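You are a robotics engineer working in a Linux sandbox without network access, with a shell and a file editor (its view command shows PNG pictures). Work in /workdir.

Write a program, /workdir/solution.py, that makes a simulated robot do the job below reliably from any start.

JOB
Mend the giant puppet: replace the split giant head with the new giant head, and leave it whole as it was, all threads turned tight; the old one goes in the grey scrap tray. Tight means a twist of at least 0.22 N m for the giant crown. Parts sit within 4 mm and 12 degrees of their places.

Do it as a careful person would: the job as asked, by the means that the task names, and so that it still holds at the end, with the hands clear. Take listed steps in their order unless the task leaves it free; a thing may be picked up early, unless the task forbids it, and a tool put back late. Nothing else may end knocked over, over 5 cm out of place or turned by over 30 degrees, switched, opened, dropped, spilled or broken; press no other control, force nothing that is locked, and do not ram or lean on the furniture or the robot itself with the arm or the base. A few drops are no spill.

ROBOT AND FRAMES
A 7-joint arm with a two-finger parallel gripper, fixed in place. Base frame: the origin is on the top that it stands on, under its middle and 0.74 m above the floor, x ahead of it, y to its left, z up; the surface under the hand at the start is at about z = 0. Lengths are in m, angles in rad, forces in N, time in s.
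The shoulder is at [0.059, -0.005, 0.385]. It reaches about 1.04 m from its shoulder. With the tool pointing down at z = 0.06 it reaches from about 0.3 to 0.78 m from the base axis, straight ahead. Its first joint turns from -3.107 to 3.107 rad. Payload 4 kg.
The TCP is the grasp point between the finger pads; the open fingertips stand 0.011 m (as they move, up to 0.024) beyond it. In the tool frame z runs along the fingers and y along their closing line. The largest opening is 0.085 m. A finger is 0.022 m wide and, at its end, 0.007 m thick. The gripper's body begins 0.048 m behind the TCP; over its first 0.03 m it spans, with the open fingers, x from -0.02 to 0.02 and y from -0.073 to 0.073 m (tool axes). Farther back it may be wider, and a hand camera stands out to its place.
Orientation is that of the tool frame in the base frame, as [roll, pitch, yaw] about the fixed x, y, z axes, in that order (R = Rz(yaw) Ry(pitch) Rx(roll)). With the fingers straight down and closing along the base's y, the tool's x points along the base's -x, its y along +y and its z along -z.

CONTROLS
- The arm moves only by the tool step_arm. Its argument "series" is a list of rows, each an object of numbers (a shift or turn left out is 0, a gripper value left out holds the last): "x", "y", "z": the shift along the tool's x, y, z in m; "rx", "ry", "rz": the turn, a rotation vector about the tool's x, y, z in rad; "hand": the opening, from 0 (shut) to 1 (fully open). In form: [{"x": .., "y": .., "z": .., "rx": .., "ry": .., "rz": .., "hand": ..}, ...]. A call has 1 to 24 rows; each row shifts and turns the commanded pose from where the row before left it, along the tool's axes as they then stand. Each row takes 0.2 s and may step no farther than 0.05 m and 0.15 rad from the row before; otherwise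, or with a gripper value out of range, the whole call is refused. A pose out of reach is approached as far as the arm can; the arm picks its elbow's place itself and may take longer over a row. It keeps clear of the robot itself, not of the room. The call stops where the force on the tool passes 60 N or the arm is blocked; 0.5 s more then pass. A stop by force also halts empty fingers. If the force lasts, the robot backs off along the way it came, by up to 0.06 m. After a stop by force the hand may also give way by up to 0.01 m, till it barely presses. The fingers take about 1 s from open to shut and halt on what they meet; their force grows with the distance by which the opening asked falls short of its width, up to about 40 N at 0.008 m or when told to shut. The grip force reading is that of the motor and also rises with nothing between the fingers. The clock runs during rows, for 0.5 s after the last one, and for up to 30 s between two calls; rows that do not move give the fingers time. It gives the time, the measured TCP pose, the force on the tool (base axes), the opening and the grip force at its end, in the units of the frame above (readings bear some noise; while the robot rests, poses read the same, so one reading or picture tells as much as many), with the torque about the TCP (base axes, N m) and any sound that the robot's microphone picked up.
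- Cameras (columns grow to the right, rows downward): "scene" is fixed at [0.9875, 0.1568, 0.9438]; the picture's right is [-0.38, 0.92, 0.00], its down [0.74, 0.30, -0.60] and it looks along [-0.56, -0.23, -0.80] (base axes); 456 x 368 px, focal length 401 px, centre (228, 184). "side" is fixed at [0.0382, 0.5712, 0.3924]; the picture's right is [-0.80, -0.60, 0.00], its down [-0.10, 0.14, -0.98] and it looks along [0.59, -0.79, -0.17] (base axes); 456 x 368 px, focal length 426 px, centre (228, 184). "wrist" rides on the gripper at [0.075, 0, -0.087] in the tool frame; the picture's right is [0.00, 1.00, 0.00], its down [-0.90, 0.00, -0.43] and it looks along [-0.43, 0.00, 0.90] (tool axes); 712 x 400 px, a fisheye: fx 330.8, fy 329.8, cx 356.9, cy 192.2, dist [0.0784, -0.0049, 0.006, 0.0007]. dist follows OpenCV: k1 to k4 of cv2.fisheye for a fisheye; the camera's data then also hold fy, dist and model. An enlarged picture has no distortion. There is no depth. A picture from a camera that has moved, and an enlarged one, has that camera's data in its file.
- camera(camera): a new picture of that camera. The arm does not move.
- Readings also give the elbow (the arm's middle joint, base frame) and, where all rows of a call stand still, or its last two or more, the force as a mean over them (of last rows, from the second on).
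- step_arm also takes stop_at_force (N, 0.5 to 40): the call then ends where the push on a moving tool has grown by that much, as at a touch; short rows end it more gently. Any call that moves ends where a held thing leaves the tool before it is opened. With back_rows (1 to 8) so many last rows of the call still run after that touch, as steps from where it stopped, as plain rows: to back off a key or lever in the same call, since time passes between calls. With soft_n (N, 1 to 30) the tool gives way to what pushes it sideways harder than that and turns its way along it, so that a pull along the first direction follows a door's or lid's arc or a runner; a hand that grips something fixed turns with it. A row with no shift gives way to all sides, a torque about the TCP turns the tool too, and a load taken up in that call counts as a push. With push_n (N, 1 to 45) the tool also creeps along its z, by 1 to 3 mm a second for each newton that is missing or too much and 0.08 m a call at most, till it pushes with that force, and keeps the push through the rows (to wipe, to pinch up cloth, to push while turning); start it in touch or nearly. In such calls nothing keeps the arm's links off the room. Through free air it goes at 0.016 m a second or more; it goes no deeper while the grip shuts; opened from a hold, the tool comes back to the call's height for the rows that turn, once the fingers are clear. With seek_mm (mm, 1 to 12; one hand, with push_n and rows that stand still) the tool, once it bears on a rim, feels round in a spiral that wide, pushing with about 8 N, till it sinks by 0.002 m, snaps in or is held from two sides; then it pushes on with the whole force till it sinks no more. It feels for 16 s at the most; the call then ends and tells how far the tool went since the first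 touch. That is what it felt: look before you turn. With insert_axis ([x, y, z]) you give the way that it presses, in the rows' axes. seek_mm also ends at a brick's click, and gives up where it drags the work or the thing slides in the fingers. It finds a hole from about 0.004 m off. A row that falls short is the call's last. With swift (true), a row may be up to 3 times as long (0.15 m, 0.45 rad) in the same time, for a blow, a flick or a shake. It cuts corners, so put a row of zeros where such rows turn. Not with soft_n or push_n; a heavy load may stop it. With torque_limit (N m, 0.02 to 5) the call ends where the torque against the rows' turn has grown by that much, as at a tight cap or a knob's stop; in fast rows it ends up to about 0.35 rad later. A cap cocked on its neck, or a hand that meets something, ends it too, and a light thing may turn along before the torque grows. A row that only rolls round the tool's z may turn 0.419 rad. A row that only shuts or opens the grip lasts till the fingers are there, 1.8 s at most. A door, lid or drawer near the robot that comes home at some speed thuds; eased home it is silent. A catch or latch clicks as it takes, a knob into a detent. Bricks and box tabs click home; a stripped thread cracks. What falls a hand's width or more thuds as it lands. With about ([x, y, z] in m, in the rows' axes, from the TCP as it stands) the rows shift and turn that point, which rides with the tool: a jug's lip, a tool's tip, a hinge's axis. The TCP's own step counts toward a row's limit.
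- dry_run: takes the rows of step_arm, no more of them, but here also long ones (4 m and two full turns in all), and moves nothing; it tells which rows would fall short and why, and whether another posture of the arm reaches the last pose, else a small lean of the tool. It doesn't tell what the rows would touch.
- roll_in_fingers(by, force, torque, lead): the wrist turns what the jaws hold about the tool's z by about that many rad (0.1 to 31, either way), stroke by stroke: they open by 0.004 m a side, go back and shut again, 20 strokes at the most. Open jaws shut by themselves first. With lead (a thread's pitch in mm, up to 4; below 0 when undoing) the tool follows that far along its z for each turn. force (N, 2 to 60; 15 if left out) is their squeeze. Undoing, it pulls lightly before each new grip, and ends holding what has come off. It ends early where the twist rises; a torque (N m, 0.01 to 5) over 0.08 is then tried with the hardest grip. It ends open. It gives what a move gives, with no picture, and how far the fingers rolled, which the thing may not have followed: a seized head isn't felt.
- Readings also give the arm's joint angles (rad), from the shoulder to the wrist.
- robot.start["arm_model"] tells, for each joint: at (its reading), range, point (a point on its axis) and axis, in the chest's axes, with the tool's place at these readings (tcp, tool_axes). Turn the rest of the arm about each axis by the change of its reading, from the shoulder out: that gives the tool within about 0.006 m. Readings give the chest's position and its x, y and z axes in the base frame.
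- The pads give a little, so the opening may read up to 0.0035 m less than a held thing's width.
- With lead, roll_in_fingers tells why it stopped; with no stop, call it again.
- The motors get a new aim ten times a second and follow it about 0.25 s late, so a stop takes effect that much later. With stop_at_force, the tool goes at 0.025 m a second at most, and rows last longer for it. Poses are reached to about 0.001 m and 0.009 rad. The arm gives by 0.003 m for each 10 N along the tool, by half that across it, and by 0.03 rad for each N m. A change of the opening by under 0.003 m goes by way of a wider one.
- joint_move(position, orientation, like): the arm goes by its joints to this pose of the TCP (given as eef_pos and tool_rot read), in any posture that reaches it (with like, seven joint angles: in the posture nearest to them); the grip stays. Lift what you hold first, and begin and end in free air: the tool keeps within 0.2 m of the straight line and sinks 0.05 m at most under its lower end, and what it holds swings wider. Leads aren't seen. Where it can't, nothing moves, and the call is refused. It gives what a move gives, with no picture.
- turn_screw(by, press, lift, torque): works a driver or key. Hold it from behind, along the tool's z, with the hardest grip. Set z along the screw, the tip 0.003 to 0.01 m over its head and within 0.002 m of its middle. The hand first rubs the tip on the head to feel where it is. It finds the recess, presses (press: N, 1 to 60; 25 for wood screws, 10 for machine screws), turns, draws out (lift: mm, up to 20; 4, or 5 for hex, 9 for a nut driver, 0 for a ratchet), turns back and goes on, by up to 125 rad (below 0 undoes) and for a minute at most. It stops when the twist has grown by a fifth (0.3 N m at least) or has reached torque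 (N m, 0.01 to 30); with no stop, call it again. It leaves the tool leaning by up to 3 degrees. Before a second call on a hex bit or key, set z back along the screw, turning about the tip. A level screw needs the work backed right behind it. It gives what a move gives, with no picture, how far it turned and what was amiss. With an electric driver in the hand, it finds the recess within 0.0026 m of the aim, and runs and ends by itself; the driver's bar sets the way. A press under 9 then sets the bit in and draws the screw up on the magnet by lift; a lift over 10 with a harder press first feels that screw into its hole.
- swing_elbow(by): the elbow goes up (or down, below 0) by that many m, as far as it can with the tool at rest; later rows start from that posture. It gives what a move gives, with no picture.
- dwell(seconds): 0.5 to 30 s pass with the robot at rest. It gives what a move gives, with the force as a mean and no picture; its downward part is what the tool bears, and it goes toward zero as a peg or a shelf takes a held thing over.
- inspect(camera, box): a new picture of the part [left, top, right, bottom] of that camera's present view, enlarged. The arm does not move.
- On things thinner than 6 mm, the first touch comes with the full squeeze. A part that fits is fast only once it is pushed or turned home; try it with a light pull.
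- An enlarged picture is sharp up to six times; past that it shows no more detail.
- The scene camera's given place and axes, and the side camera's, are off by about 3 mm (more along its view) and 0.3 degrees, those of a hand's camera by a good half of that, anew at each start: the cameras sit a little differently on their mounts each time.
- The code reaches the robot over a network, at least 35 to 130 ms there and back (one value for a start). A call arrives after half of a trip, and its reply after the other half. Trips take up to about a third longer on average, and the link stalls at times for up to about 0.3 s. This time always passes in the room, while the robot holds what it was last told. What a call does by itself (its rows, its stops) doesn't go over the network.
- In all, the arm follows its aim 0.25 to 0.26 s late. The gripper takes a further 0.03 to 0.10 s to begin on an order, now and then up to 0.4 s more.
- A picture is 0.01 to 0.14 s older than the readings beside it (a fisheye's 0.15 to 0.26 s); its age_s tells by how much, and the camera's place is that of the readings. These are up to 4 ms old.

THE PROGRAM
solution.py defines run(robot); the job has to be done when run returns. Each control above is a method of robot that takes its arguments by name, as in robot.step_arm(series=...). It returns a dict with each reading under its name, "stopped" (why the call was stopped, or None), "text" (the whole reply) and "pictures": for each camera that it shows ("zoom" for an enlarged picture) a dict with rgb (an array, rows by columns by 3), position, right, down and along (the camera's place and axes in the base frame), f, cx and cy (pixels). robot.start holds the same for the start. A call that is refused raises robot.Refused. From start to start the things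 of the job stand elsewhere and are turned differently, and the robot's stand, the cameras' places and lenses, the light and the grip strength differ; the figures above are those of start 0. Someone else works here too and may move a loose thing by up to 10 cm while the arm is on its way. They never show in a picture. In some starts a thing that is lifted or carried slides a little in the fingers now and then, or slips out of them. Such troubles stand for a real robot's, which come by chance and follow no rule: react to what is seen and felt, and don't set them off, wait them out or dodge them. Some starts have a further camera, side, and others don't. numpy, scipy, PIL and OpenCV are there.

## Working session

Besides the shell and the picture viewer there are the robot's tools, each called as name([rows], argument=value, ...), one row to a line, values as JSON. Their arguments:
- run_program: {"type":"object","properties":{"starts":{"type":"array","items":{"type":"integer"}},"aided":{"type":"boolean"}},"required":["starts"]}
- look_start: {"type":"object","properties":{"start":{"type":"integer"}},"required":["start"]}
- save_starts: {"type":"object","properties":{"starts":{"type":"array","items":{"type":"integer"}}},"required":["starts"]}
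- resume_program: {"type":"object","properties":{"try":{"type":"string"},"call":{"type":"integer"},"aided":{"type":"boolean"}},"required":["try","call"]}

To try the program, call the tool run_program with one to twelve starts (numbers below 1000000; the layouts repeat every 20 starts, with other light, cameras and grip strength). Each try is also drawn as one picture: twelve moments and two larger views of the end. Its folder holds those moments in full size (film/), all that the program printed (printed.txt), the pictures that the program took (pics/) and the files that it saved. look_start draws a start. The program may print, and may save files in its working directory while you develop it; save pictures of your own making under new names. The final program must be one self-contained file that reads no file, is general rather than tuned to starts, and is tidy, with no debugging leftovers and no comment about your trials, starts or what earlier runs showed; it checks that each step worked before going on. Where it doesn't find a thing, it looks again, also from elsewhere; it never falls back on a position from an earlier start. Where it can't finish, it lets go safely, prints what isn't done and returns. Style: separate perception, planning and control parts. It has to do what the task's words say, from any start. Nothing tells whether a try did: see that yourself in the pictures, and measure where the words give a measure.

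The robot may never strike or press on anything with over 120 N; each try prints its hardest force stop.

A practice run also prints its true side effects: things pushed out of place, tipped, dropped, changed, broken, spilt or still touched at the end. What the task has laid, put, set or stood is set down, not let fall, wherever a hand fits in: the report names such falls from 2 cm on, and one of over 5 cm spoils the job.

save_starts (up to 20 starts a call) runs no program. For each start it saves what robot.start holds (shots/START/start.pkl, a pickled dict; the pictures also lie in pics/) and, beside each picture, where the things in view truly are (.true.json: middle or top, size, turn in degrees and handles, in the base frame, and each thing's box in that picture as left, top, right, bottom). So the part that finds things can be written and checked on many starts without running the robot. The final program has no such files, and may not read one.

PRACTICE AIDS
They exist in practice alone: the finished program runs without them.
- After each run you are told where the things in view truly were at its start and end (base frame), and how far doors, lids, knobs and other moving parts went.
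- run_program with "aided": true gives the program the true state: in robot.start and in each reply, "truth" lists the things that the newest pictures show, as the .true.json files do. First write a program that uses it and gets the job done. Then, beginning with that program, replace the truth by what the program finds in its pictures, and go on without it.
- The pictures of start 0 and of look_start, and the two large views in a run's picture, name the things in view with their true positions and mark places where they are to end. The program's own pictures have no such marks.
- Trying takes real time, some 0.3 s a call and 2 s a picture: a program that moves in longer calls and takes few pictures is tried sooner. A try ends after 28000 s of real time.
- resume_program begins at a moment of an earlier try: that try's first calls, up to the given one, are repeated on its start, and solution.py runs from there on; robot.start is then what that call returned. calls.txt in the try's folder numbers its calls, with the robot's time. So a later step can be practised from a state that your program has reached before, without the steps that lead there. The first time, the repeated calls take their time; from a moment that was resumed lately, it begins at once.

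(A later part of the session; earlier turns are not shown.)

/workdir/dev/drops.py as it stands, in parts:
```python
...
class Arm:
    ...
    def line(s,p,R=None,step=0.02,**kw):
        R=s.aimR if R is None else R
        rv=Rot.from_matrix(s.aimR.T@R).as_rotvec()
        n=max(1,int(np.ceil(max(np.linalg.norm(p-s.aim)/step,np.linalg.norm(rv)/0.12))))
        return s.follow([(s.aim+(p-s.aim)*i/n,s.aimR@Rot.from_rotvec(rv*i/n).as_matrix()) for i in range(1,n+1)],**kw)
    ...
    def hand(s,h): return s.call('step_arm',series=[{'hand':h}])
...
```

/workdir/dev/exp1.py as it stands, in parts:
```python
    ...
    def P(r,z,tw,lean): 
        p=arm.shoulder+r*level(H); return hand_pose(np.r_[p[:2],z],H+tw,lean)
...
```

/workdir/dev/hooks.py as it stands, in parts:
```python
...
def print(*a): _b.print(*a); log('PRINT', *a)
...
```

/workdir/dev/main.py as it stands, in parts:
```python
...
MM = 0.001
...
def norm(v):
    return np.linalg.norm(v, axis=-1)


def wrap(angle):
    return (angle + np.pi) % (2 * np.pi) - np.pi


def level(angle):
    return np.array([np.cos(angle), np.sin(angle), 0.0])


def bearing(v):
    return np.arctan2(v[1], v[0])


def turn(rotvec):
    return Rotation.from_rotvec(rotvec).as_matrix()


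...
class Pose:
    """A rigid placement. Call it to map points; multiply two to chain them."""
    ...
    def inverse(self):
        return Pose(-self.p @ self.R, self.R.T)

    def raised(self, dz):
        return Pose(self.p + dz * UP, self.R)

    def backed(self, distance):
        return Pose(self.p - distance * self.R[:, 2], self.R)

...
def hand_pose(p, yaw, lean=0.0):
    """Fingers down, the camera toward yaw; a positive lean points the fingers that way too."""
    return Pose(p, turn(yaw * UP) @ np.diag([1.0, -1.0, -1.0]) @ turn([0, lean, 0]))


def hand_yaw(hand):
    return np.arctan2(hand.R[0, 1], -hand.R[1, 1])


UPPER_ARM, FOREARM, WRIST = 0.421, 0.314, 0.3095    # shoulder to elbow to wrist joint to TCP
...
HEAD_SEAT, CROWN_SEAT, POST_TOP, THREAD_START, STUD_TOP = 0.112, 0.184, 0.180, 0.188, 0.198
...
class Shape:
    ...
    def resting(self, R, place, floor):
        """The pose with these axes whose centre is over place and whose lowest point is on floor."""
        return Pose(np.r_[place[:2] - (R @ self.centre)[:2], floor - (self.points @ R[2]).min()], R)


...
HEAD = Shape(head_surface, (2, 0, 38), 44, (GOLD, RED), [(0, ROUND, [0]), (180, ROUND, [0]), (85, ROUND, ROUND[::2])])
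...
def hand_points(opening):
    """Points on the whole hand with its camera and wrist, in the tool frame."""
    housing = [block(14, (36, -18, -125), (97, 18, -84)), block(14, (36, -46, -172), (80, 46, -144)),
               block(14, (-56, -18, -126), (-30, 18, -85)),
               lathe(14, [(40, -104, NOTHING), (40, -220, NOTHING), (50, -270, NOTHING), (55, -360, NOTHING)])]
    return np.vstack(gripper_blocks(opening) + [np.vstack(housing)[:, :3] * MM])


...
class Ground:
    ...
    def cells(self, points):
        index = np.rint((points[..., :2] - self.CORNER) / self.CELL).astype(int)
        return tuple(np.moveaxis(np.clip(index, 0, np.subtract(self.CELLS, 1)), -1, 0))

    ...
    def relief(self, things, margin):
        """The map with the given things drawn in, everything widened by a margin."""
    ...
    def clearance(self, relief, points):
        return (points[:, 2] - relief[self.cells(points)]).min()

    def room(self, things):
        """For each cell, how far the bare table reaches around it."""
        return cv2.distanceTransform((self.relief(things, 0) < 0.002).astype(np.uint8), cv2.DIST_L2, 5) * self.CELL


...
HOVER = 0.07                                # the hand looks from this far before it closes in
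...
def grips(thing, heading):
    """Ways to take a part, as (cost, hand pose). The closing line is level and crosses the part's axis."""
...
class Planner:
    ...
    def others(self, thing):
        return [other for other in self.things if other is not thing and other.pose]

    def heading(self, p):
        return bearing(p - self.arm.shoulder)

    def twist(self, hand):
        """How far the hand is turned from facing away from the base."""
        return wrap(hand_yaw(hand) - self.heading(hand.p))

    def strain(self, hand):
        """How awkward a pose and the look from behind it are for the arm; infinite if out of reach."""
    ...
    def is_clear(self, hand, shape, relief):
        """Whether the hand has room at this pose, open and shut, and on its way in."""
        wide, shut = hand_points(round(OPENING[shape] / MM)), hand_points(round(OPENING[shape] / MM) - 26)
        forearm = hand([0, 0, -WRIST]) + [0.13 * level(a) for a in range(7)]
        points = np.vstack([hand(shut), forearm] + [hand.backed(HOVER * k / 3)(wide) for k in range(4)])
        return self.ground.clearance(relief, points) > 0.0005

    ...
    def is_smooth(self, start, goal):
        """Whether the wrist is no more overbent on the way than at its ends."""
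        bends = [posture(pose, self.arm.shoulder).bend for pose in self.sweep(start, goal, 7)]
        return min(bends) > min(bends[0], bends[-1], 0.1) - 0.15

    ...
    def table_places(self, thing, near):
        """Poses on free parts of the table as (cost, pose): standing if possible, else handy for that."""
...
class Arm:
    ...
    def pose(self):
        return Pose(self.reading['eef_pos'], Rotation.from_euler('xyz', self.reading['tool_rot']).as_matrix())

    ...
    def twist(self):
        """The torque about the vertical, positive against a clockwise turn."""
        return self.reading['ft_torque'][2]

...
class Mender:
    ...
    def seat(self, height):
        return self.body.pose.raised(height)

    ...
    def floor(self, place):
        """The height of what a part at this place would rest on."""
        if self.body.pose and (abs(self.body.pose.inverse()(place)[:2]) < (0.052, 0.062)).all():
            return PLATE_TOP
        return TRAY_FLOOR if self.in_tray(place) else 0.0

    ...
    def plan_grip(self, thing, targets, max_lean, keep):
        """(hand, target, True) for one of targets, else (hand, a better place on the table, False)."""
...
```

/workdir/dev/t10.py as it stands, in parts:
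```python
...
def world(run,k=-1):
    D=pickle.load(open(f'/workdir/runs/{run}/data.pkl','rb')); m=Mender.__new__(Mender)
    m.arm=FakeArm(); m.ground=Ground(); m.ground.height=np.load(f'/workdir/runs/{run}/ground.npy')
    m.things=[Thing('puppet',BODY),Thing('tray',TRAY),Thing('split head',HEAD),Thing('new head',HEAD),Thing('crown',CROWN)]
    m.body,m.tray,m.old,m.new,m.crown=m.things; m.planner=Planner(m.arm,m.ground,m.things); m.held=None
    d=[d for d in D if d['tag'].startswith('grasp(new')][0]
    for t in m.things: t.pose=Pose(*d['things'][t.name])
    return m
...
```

View /workdir/start0/pics/000_scene.png

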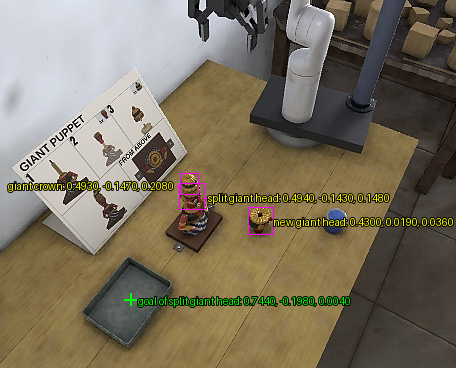

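```bash
cd /workdir/dev; cat > t13.py <<'E'
from t10 import *
np.set_printoptions(precision=3,suppress=True)
m=world('016_start13'); P=m.planner; th=m.new
p=m.body.pose([0.28,-0.06,0])
R=Rotation.from_euler('ZYZ',[np.degrees(P.heading(p)+0.5),85,90],degrees=True).as_matrix()
th.pose=HEAD.resting(R,p,0)
T=[(0,m.seat(HEAD_SEAT))]
h,t,f=m.plan_grip(th,T,0.5,0); th.pose=t; print(t.p,t.tilt,wrap(bearing(t.R[:,2])-P.heading(t.p)))
rel=m.ground.relief(P.others(th),0.005)
TP=[t for c,t in P.table_places(th,th.centre) if t.tilt<0.5]
sl=lambda h:(np.pi-h.tilt)*np.sign(h.R[:,2]@level(hand_yaw(h))+1e-9)
for c,h in grips(th,P.heading(th.centre)):
    if c>0.2: continue
    g=th.pose.inverse()*h
    ends=[t*g for t in TP]; ok=[e for e in ends if P.strain(e)<np.inf]; cl=[e for e in ok if P.is_clear(e.raised(0.002),HEAD,rel)]
    print('tw %.2f lean %.2f strain %.2f clear %d | endlean %.2f ok %d clear %d smooth %d'%(P.twist(h),sl(h),P.strain(h),P.is_clear(h,HEAD,rel),sl(ends[0]),len(ok),len(cl),sum(P.is_smooth(h,e) for e in cl)))
im=cv2.applyColorMap(np.clip(rel/0.3*255,0,255).astype(np.uint8),cv2.COLORMAP_JET)
i,j=m.ground.cells(th.centre); cv2.circle(im,(int(j),int(i)),5,(255,255,255),1); i2,j2=m.ground.cells(th.centre+0.08*th.pose.R[:,2]); cv2.line(im,(int(j),int(i)),(int(j2),int(i2)),(255,255,255),1)
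i,j=m.ground.cells(np.zeros(3)); cv2.circle(im,(int(j),int(i)),5,(255,0,255),-1)
cv2.imwrite('m.png',cv2.resize(im,None,fx=3,fy=3,interpolation=cv2.INTER_NEAREST))
E
python t13.py
```

```text
[0.546 0.022 0.021] 1.4835298641951804 1.6063901917293277
tw 1.47 lean -0.90 strain 1.54 clear 0 | endlean 0.58 ok 126 clear 81 smooth 78
tw 1.47 lean -0.75 strain 1.17 clear 0 | endlean 0.73 ok 117 clear 62 smooth 58
tw 1.47 lean -0.60 strain 0.86 clear 0 | endlean 0.88 ok 112 clear 52 smooth 47
tw 1.47 lean -0.45 strain 0.63 clear 0 | endlean 1.03 ok 106 clear 43 smooth 37
tw 1.47 lean -0.30 strain 0.46 clear 0 | endlean 1.18 ok 108 clear 33 smooth 28
tw 1.47 lean -0.15 strain 0.36 clear 0 | endlean 1.33 ok 0 clear 0 smooth 0
tw 1.47 lean 0.00 strain 0.32 clear 1 | endlean 1.48 ok 0 clear 0 smooth 0
tw 1.47 lean 0.15 strain 0.36 clear 1 | endlean 1.63 ok 0 clear 0 smooth 0
tw 1.47 lean 0.30 strain 0.46 clear 1 | endlean 1.78 ok 0 clear 0 smooth 0
tw 1.48 lean 0.45 strain 0.63 clear 1 | endlean 1.93 ok 0 clear 0 smooth 0
tw 1.48 lean 0.60 strain 0.87 clear 1 | endlean 2.08 ok 0 clear 0 smooth 0
tw 1.48 lean 0.75 strain 1.17 clear 1 | endlean 2.23 ok 0 clear 0 smooth 0
tw 1.48 lean 0.90 strain 1.54 clear 1 | endlean 2.38 ok 0 clear 0 smooth 0
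tw 1.48 lean 1.05 strain 1.98 clear 1 | endlean 2.53 ok 0 clear 0 smooth 0
tw 1.48 lean 1.20 strain 2.49 clear 0 | endlean 2.68 ok 0 clear 0 smooth 0
tw -1.66 lean -0.90 strain 1.63 clear 1 | endlean -2.38 ok 0 clear 0 smooth 0
tw -1.66 lean -0.75 strain 1.26 clear 1 | endlean -2.23 ok 0 clear 0 smooth 0
tw -1.67 lean -0.60 strain 0.96 clear 1 | endlean -2.08 ok 0 clear 0 smooth 0
tw -1.67 lean -0.45 strain 0.72 clear 1 | endlean -1.93 ok 0 clear 0 smooth 0
tw -1.67 lean -0.30 strain 0.55 clear 1 | endlean -1.78 ok 0 clear 0 smooth 0
tw -1.67 lean -0.15 strain 0.45 clear 1 | endlean -1.63 ok 0 clear 0 smooth 0
tw -1.67 lean 0.00 strain 0.42 clear 1 | endlean -1.48 ok 0 clear 0 smooth 0
tw -1.67 lean 0.15 strain 0.45 clear 1 | endlean -1.33 ok 0 clear 0 smooth 0
tw -1.67 lean 0.30 strain 0.55 clear 0 | endlean -1.18 ok 84 clear 11 smooth 11
tw -1.67 lean 0.45 strain 0.72 clear 0 | endlean -1.03 ok 95 clear 23 smooth 23
tw -1.67 lean 0.60 strain 0.96 clear 0 | endlean -0.88 ok 108 clear 35 smooth 35
tw -1.68 lean 0.75 strain 1.26 clear 0 | endlean -0.73 ok 119 clear 48 smooth 48
tw -1.68 lean 0.90 strain 1.64 clear 0 | endlean -0.58 ok 129 clear 66 smooth 57
tw -1.68 lean 1.05 strain 2.08 clear 0 | endlean -0.43 ok 139 clear 74 smooth 57
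tw -1.68 lean 1.20 strain 2.58 clear 0 | endlean -0.28 ok 148 clear 87 smooth 55
```

View /workdir/dev/m.png

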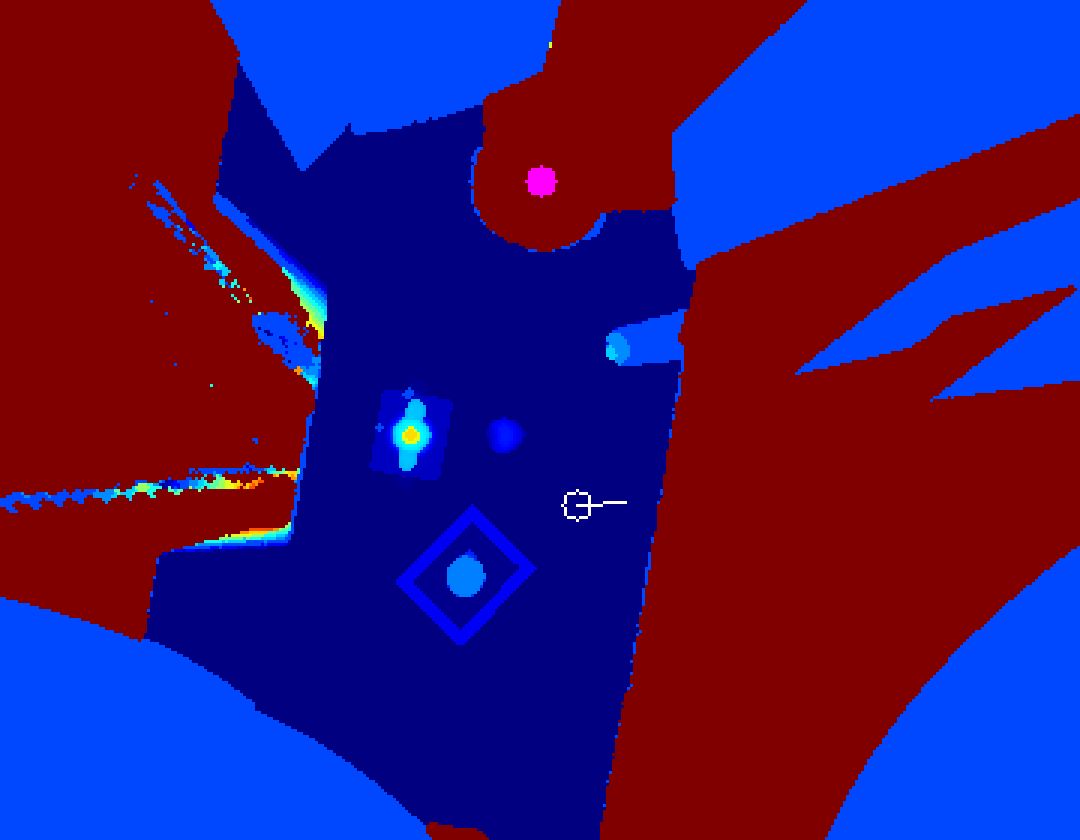

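```bash
cd /workdir/dev; cat > t14.py <<'E'
from t10 import *
import sys
np.set_printoptions(precision=3,suppress=True)
rng=np.random.default_rng(int(sys.argv[1])); runs=['016_start%d'%k for k in (0,1,4,5,6,8,9,10,11,12,13)]
W={r:world(r) for r in runs}
def clear(P,hand,op,rel):
    wide=hand_points(op); shut=hand_points(max(op-14,0))
    forearm = hand([0, 0, -WRIST]) + [0.13 * level(a) for a in range(7)]
    pts=np.vstack([hand(shut),forearm]+[hand.backed(HOVER*k/3)(wide) for k in range(4)])
    return P.ground.clearance(rel,pts)>0.0005
n=0
while n<int(sys.argv[2]):
    r=runs[rng.integers(len(runs))]; m=W[r]; P=m.planner
    kind=rng.choice(['head','head','head','crown','crown']); th=m.crown if kind=='crown' else m.new; keep=th.pose
    th.pose=None; rel0=m.ground.relief(P.others(th),0); room=m.ground.room(P.others(th))
    while 1:
        p=m.body.pose.p+rng.normal(0,0.12,3)*[1,1,0]
        tilt={'head':85,'crown':rng.choice([104,123]),'updown':180}[kind]
        R=Rotation.from_euler('ZYZ',[rng.uniform(0,360),tilt,rng.choice([60,-60,90,-90,180,130,-130])],degrees=True).as_matrix()
        pose=th.shape.resting(R,p,m.floor(p))
        if m.ground.clearance(rel0,pose(th.shape.points))>-0.001: break
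    th.pose=pose; rel=m.ground.relief(P.others(th),0.005)
    if not any(P.strain(h)<np.inf and P.is_clear(h,th.shape,rel) for _,h in grips(th,P.heading(p))):
        n+=1; ok=[]
        for off in range(0,360,15):
          for lean in (0,0.3,-0.3,0.6,-0.6):
            for side in (0,0.25,-0.25):
              for back in (0.006,0.014):
                h=hand_pose(th.centre,bearing(R[:,2])+np.radians(off),lean)*Pose([0,0,0],turn([side,0,0]))
                q=h.inverse()(th.points); y=q[abs(q[:,0])<0.016,1]
                op=round((np.ptp(y)+0.009)/MM)
                h=(h*Pose([0,(y.max()+y.min())/2,0])).backed(back)
                if op<=85 and P.strain(h)<np.inf and clear(P,h,op,rel): ok.append((min(off%180,180-off%180),abs(lean),abs(side),back))
        s=lambda f:sum(map(f,ok))
        print(r[4:],kind,tilt,'room %.3f floor %.3f rho %.2f'%(room[m.ground.cells(p)],m.floor(p),norm((p-m.arm.shoulder)[:2])),m.body.pose.inverse()(p)[:2].round(2),'all',len(ok),'across',s(lambda o:o[0]==0),'along',s(lambda o:o[0]==90),'noside',s(lambda o:o[2]==0),'upright',s(lambda o:o[2]==0 and o[1]==0),'deep',s(lambda o:o[3]<0.01),flush=True)
    th.pose=keep
E
python t14.py 1 30 > o1.txt 2>&1 & python t14.py 2 30 > o2.txt 2>&1; wait; cat o1.txt o2.txt
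```

```text
start8 head 85 room 0.049 floor 0.000 rho 0.45 [ 0.1  -0.03] all 55 across 3 along 13 noside 26 upright 8 deep 20
start5 crown 104 room 0.043 floor 0.000 rho 0.55 [-0.1   0.02] all 2 across 0 along 0 noside 1 upright 0 deep 0
start11 crown 104 room 0.025 floor 0.000 rho 0.51 [-0.05 -0.09] all 10 across 0 along 4 noside 7 upright 4 deep 1
start11 crown 104 room 0.051 floor 0.000 rho 0.28 [0.07 0.11] all 60 across 3 along 12 noside 44 upright 24 deep 12
start10 crown 123 room 0.030 floor 0.000 rho 0.56 [-0.15 -0.02] all 0 across 0 along 0 noside 0 upright 0 deep 0
start12 head 85 room 0.035 floor 0.000 rho 0.54 [-0.02 -0.11] all 51 across 0 along 4 noside 20 upright 8 deep 23
start1 crown 104 room 0.030 floor 0.000 rho 0.38 [-0.02  0.11] all 21 across 0 along 3 noside 12 upright 7 deep 2
start13 crown 123 room 0.052 floor 0.000 rho 0.38 [0.11 0.02] all 86 across 4 along 12 noside 62 upright 24 deep 10
start13 head 85 room 0.050 floor 0.000 rho 0.30 [-0.01  0.14] all 85 across 21 along 4 noside 42 upright 16 deep 31
start11 crown 104 room 0.057 floor 0.000 rho 0.44 [-0.11  0.04] all 22 across 3 along 0 noside 11 upright 5 deep 2
start9 crown 123 room 0.000 floor 0.019 rho 0.40 [-0.04  0.05] all 0 across 0 along 0 noside 0 upright 0 deep 0
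start4 head 85 room 0.038 floor 0.000 rho 0.48 [-0.09  0.04] all 12 across 2 along 0 noside 2 upright 2 deep 4
start13 crown 104 room 0.037 floor 0.000 rho 0.48 [-0.09 -0.02] all 2 across 0 along 0 noside 0 upright 0 deep 0
start8 crown 123 room 0.049 floor 0.000 rho 0.47 [-0.1   0.05] all 19 across 5 along 1 noside 13 upright 6 deep 0
start9 head 85 room 0.053 floor 0.000 rho 0.46 [ 0.1  -0.07] all 55 across 8 along 0 noside 21 upright 7 deep 16
start8 crown 104 room 0.033 floor 0.000 rho 0.49 [-0.14  0.05] all 2 across 0 along 1 noside 2 upright 0 deep 0
start10 head 85 room 0.048 floor 0.000 rho 0.48 [-0.1   0.04] all 7 across 1 along 3 noside 4 upright 2 deep 2
start10 head 85 room 0.055 floor 0.000 rho 0.42 [-0.12  0.14] all 17 across 0 along 1 noside 6 upright 0 deep 4
start9 crown 104 room 0.033 floor 0.000 rho 0.44 [-0.09  0.02] all 3 across 1 along 0 noside 0 upright 0 deep 0
start5 head 85 room 0.062 floor 0.000 rho 0.52 [-0.11  0.06] all 13 across 1 along 0 noside 2 upright 0 deep 1
start12 crown 104 room 0.026 floor 0.000 rho 0.44 [ 0.08 -0.04] all 11 across 0 along 0 noside 6 upright 2 deep 1
start13 crown 123 room 0.025 floor 0.000 rho 0.49 [ 0.05 -0.09] all 14 across 0 along 5 noside 9 upright 6 deep 2
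start1 head 85 room 0.047 floor 0.000 rho 0.49 [-0.13  0.05] all 4 across 0 along 1 noside 1 upright 0 deep 1
start10 head 85 room 0.050 floor 0.000 rho 0.62 [ 0.02 -0.15] all 63 across 5 along 6 noside 23 upright 8 deep 24
start9 head 85 room 0.049 floor 0.000 rho 0.52 [-0.13 -0.05] all 15 across 0 along 0 noside 1 upright 0 deep 6
start4 crown 104 room 0.035 floor 0.000 rho 0.50 [-0.14  0.04] all 0 across 0 along 0 noside 0 upright 0 deep 0
start5 crown 104 room 0.040 floor 0.000 rho 0.45 [0.16 0.02] all 36 across 0 along 5 noside 23 upright 12 deep 6
start1 head 85 room 0.032 floor 0.000 rho 0.39 [-0.03  0.11] all 25 across 0 along 4 noside 11 upright 6 deep 8
start12 crown 104 room 0.030 floor 0.000 rho 0.50 [ 0.04 -0.09] all 15 across 0 along 3 noside 10 upright 6 deep 2
start13 crown 104 room 0.039 floor 0.000 rho 0.48 [ 0.08 -0.08] all 56 across 0 along 6 noside 39 upright 21 deep 10
start12 head 85 room 0.033 floor 0.000 rho 0.35 [0.09 0.05] all 89 across 7 along 4 noside 36 upright 11 deep 34
start4 head 85 room 0.045 floor 0.000 rho 0.50 [-0.1   0.02] all 21 across 5 along 0 noside 17 upright 3 deep 3
start12 crown 123 room 0.050 floor 0.000 rho 0.50 [-0.1  -0.03] all 15 across 2 along 4 noside 11 upright 4 deep 2
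start1 crown 123 room 0.040 floor 0.000 rho 0.52 [-0.09 -0.  ] all 2 across 0 along 0 noside 0 upright 0 deep 0
start12 head 85 room 0.053 floor 0.000 rho 0.59 [-0.08 -0.15] all 27 across 0 along 10 noside 19 upright 10 deep 9
start4 head 85 room 0.053 floor 0.000 rho 0.45 [-0.11  0.09] all 32 across 5 along 0 noside 19 upright 4 deep 14
start5 crown 104 room 0.043 floor 0.000 rho 0.56 [ 0.09 -0.08] all 40 across 0 along 10 noside 28 upright 16 deep 8
start12 crown 104 room 0.032 floor 0.000 rho 0.16 [0.05 0.27] all 5 across 0 along 0 noside 3 upright 0 deep 0
start10 crown 123 room 0.047 floor 0.000 rho 0.57 [-0.13 -0.05] all 5 across 0 along 0 noside 5 upright 0 deep 0
start4 crown 123 room 0.046 floor 0.000 rho 0.29 [0.25 0.2 ] all 54 across 0 along 6 noside 42 upright 22 deep 11
start6 head 85 room 0.054 floor 0.000 rho 0.31 [0.33 0.11] all 38 across 6 along 4 noside 24 upright 10 deep 12
start10 crown 104 room 0.043 floor 0.000 rho 0.45 [-0.13  0.11] all 7 across 0 along 0 noside 7 upright 0 deep 0
start4 crown 123 room 0.032 floor 0.000 rho 0.39 [0.08 0.08] all 50 across 0 along 9 noside 37 upright 18 deep 8
start11 crown 123 room 0.043 floor 0.000 rho 0.62 [-0.13 -0.16] all 11 across 0 along 0 noside 11 upright 0 deep 0
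start9 crown 123 room 0.053 floor 0.000 rho 0.45 [-0.1   0.02] all 14 across 0 along 2 noside 11 upright 6 deep 3
start13 head 85 room 0.077 floor 0.000 rho 0.74 [ 0.01 -0.33] all 100 across 16 along 4 noside 24 upright 0 deep 50
start9 crown 104 room 0.020 floor 0.000 rho 0.48 [-0.15  0.03] all 0 across 0 along 0 noside 0 upright 0 deep 0
start11 head 85 room 0.058 floor 0.000 rho 0.49 [ 0.11 -0.12] all 196 across 34 along 9 noside 71 upright 18 deep 93
start13 head 85 room 0.055 floor 0.000 rho 0.50 [-0.12 -0.03] all 6 across 0 along 0 noside 2 upright 0 deep 1
start5 crown 104 room 0.052 floor 0.000 rho 0.66 [ 0.1  -0.18] all 81 across 8 along 5 noside 64 upright 32 deep 16
start1 crown 123 room 0.053 floor 0.000 rho 0.44 [-0.12  0.11] all 15 across 0 along 2 noside 8 upright 0 deep 0
start9 crown 104 room 0.040 floor 0.000 rho 0.46 [-0.13  0.03] all 3 across 0 along 0 noside 1 upright 0 deep 0
start12 crown 104 room 0.030 floor 0.000 rho 0.43 [-0.08  0.03] all 3 across 0 along 0 noside 0 upright 0 deep 0
start9 head 85 room 0.051 floor 0.000 rho 0.42 [-0.1   0.06] all 19 across 3 along 0 noside 10 upright 6 deep 5
start10 head 85 room 0.048 floor 0.000 rho 0.61 [ 0.06 -0.14] all 10 across 0 along 4 noside 4 upright 2 deep 2
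start11 crown 104 room 0.033 floor 0.000 rho 0.47 [-0.08 -0.02] all 1 across 1 along 0 noside 0 upright 0 deep 0
start9 crown 123 room 0.108 floor 0.000 rho 0.83 [-0.2  -0.36] all 2 across 0 along 0 noside 2 upright 0 deep 0
start1 head 85 room 0.045 floor 0.000 rho 0.51 [-0.13  0.03] all 0 across 0 along 0 noside 0 upright 0 deep 0
start5 crown 123 room 0.042 floor 0.000 rho 0.49 [ 0.11 -0.01] all 33 across 0 along 7 noside 20 upright 14 deep 7
start11 head 85 room 0.045 floor 0.000 rho 0.49 [ 0.06 -0.1 ] all 122 across 18 along 16 noside 56 upright 15 deep 57
```

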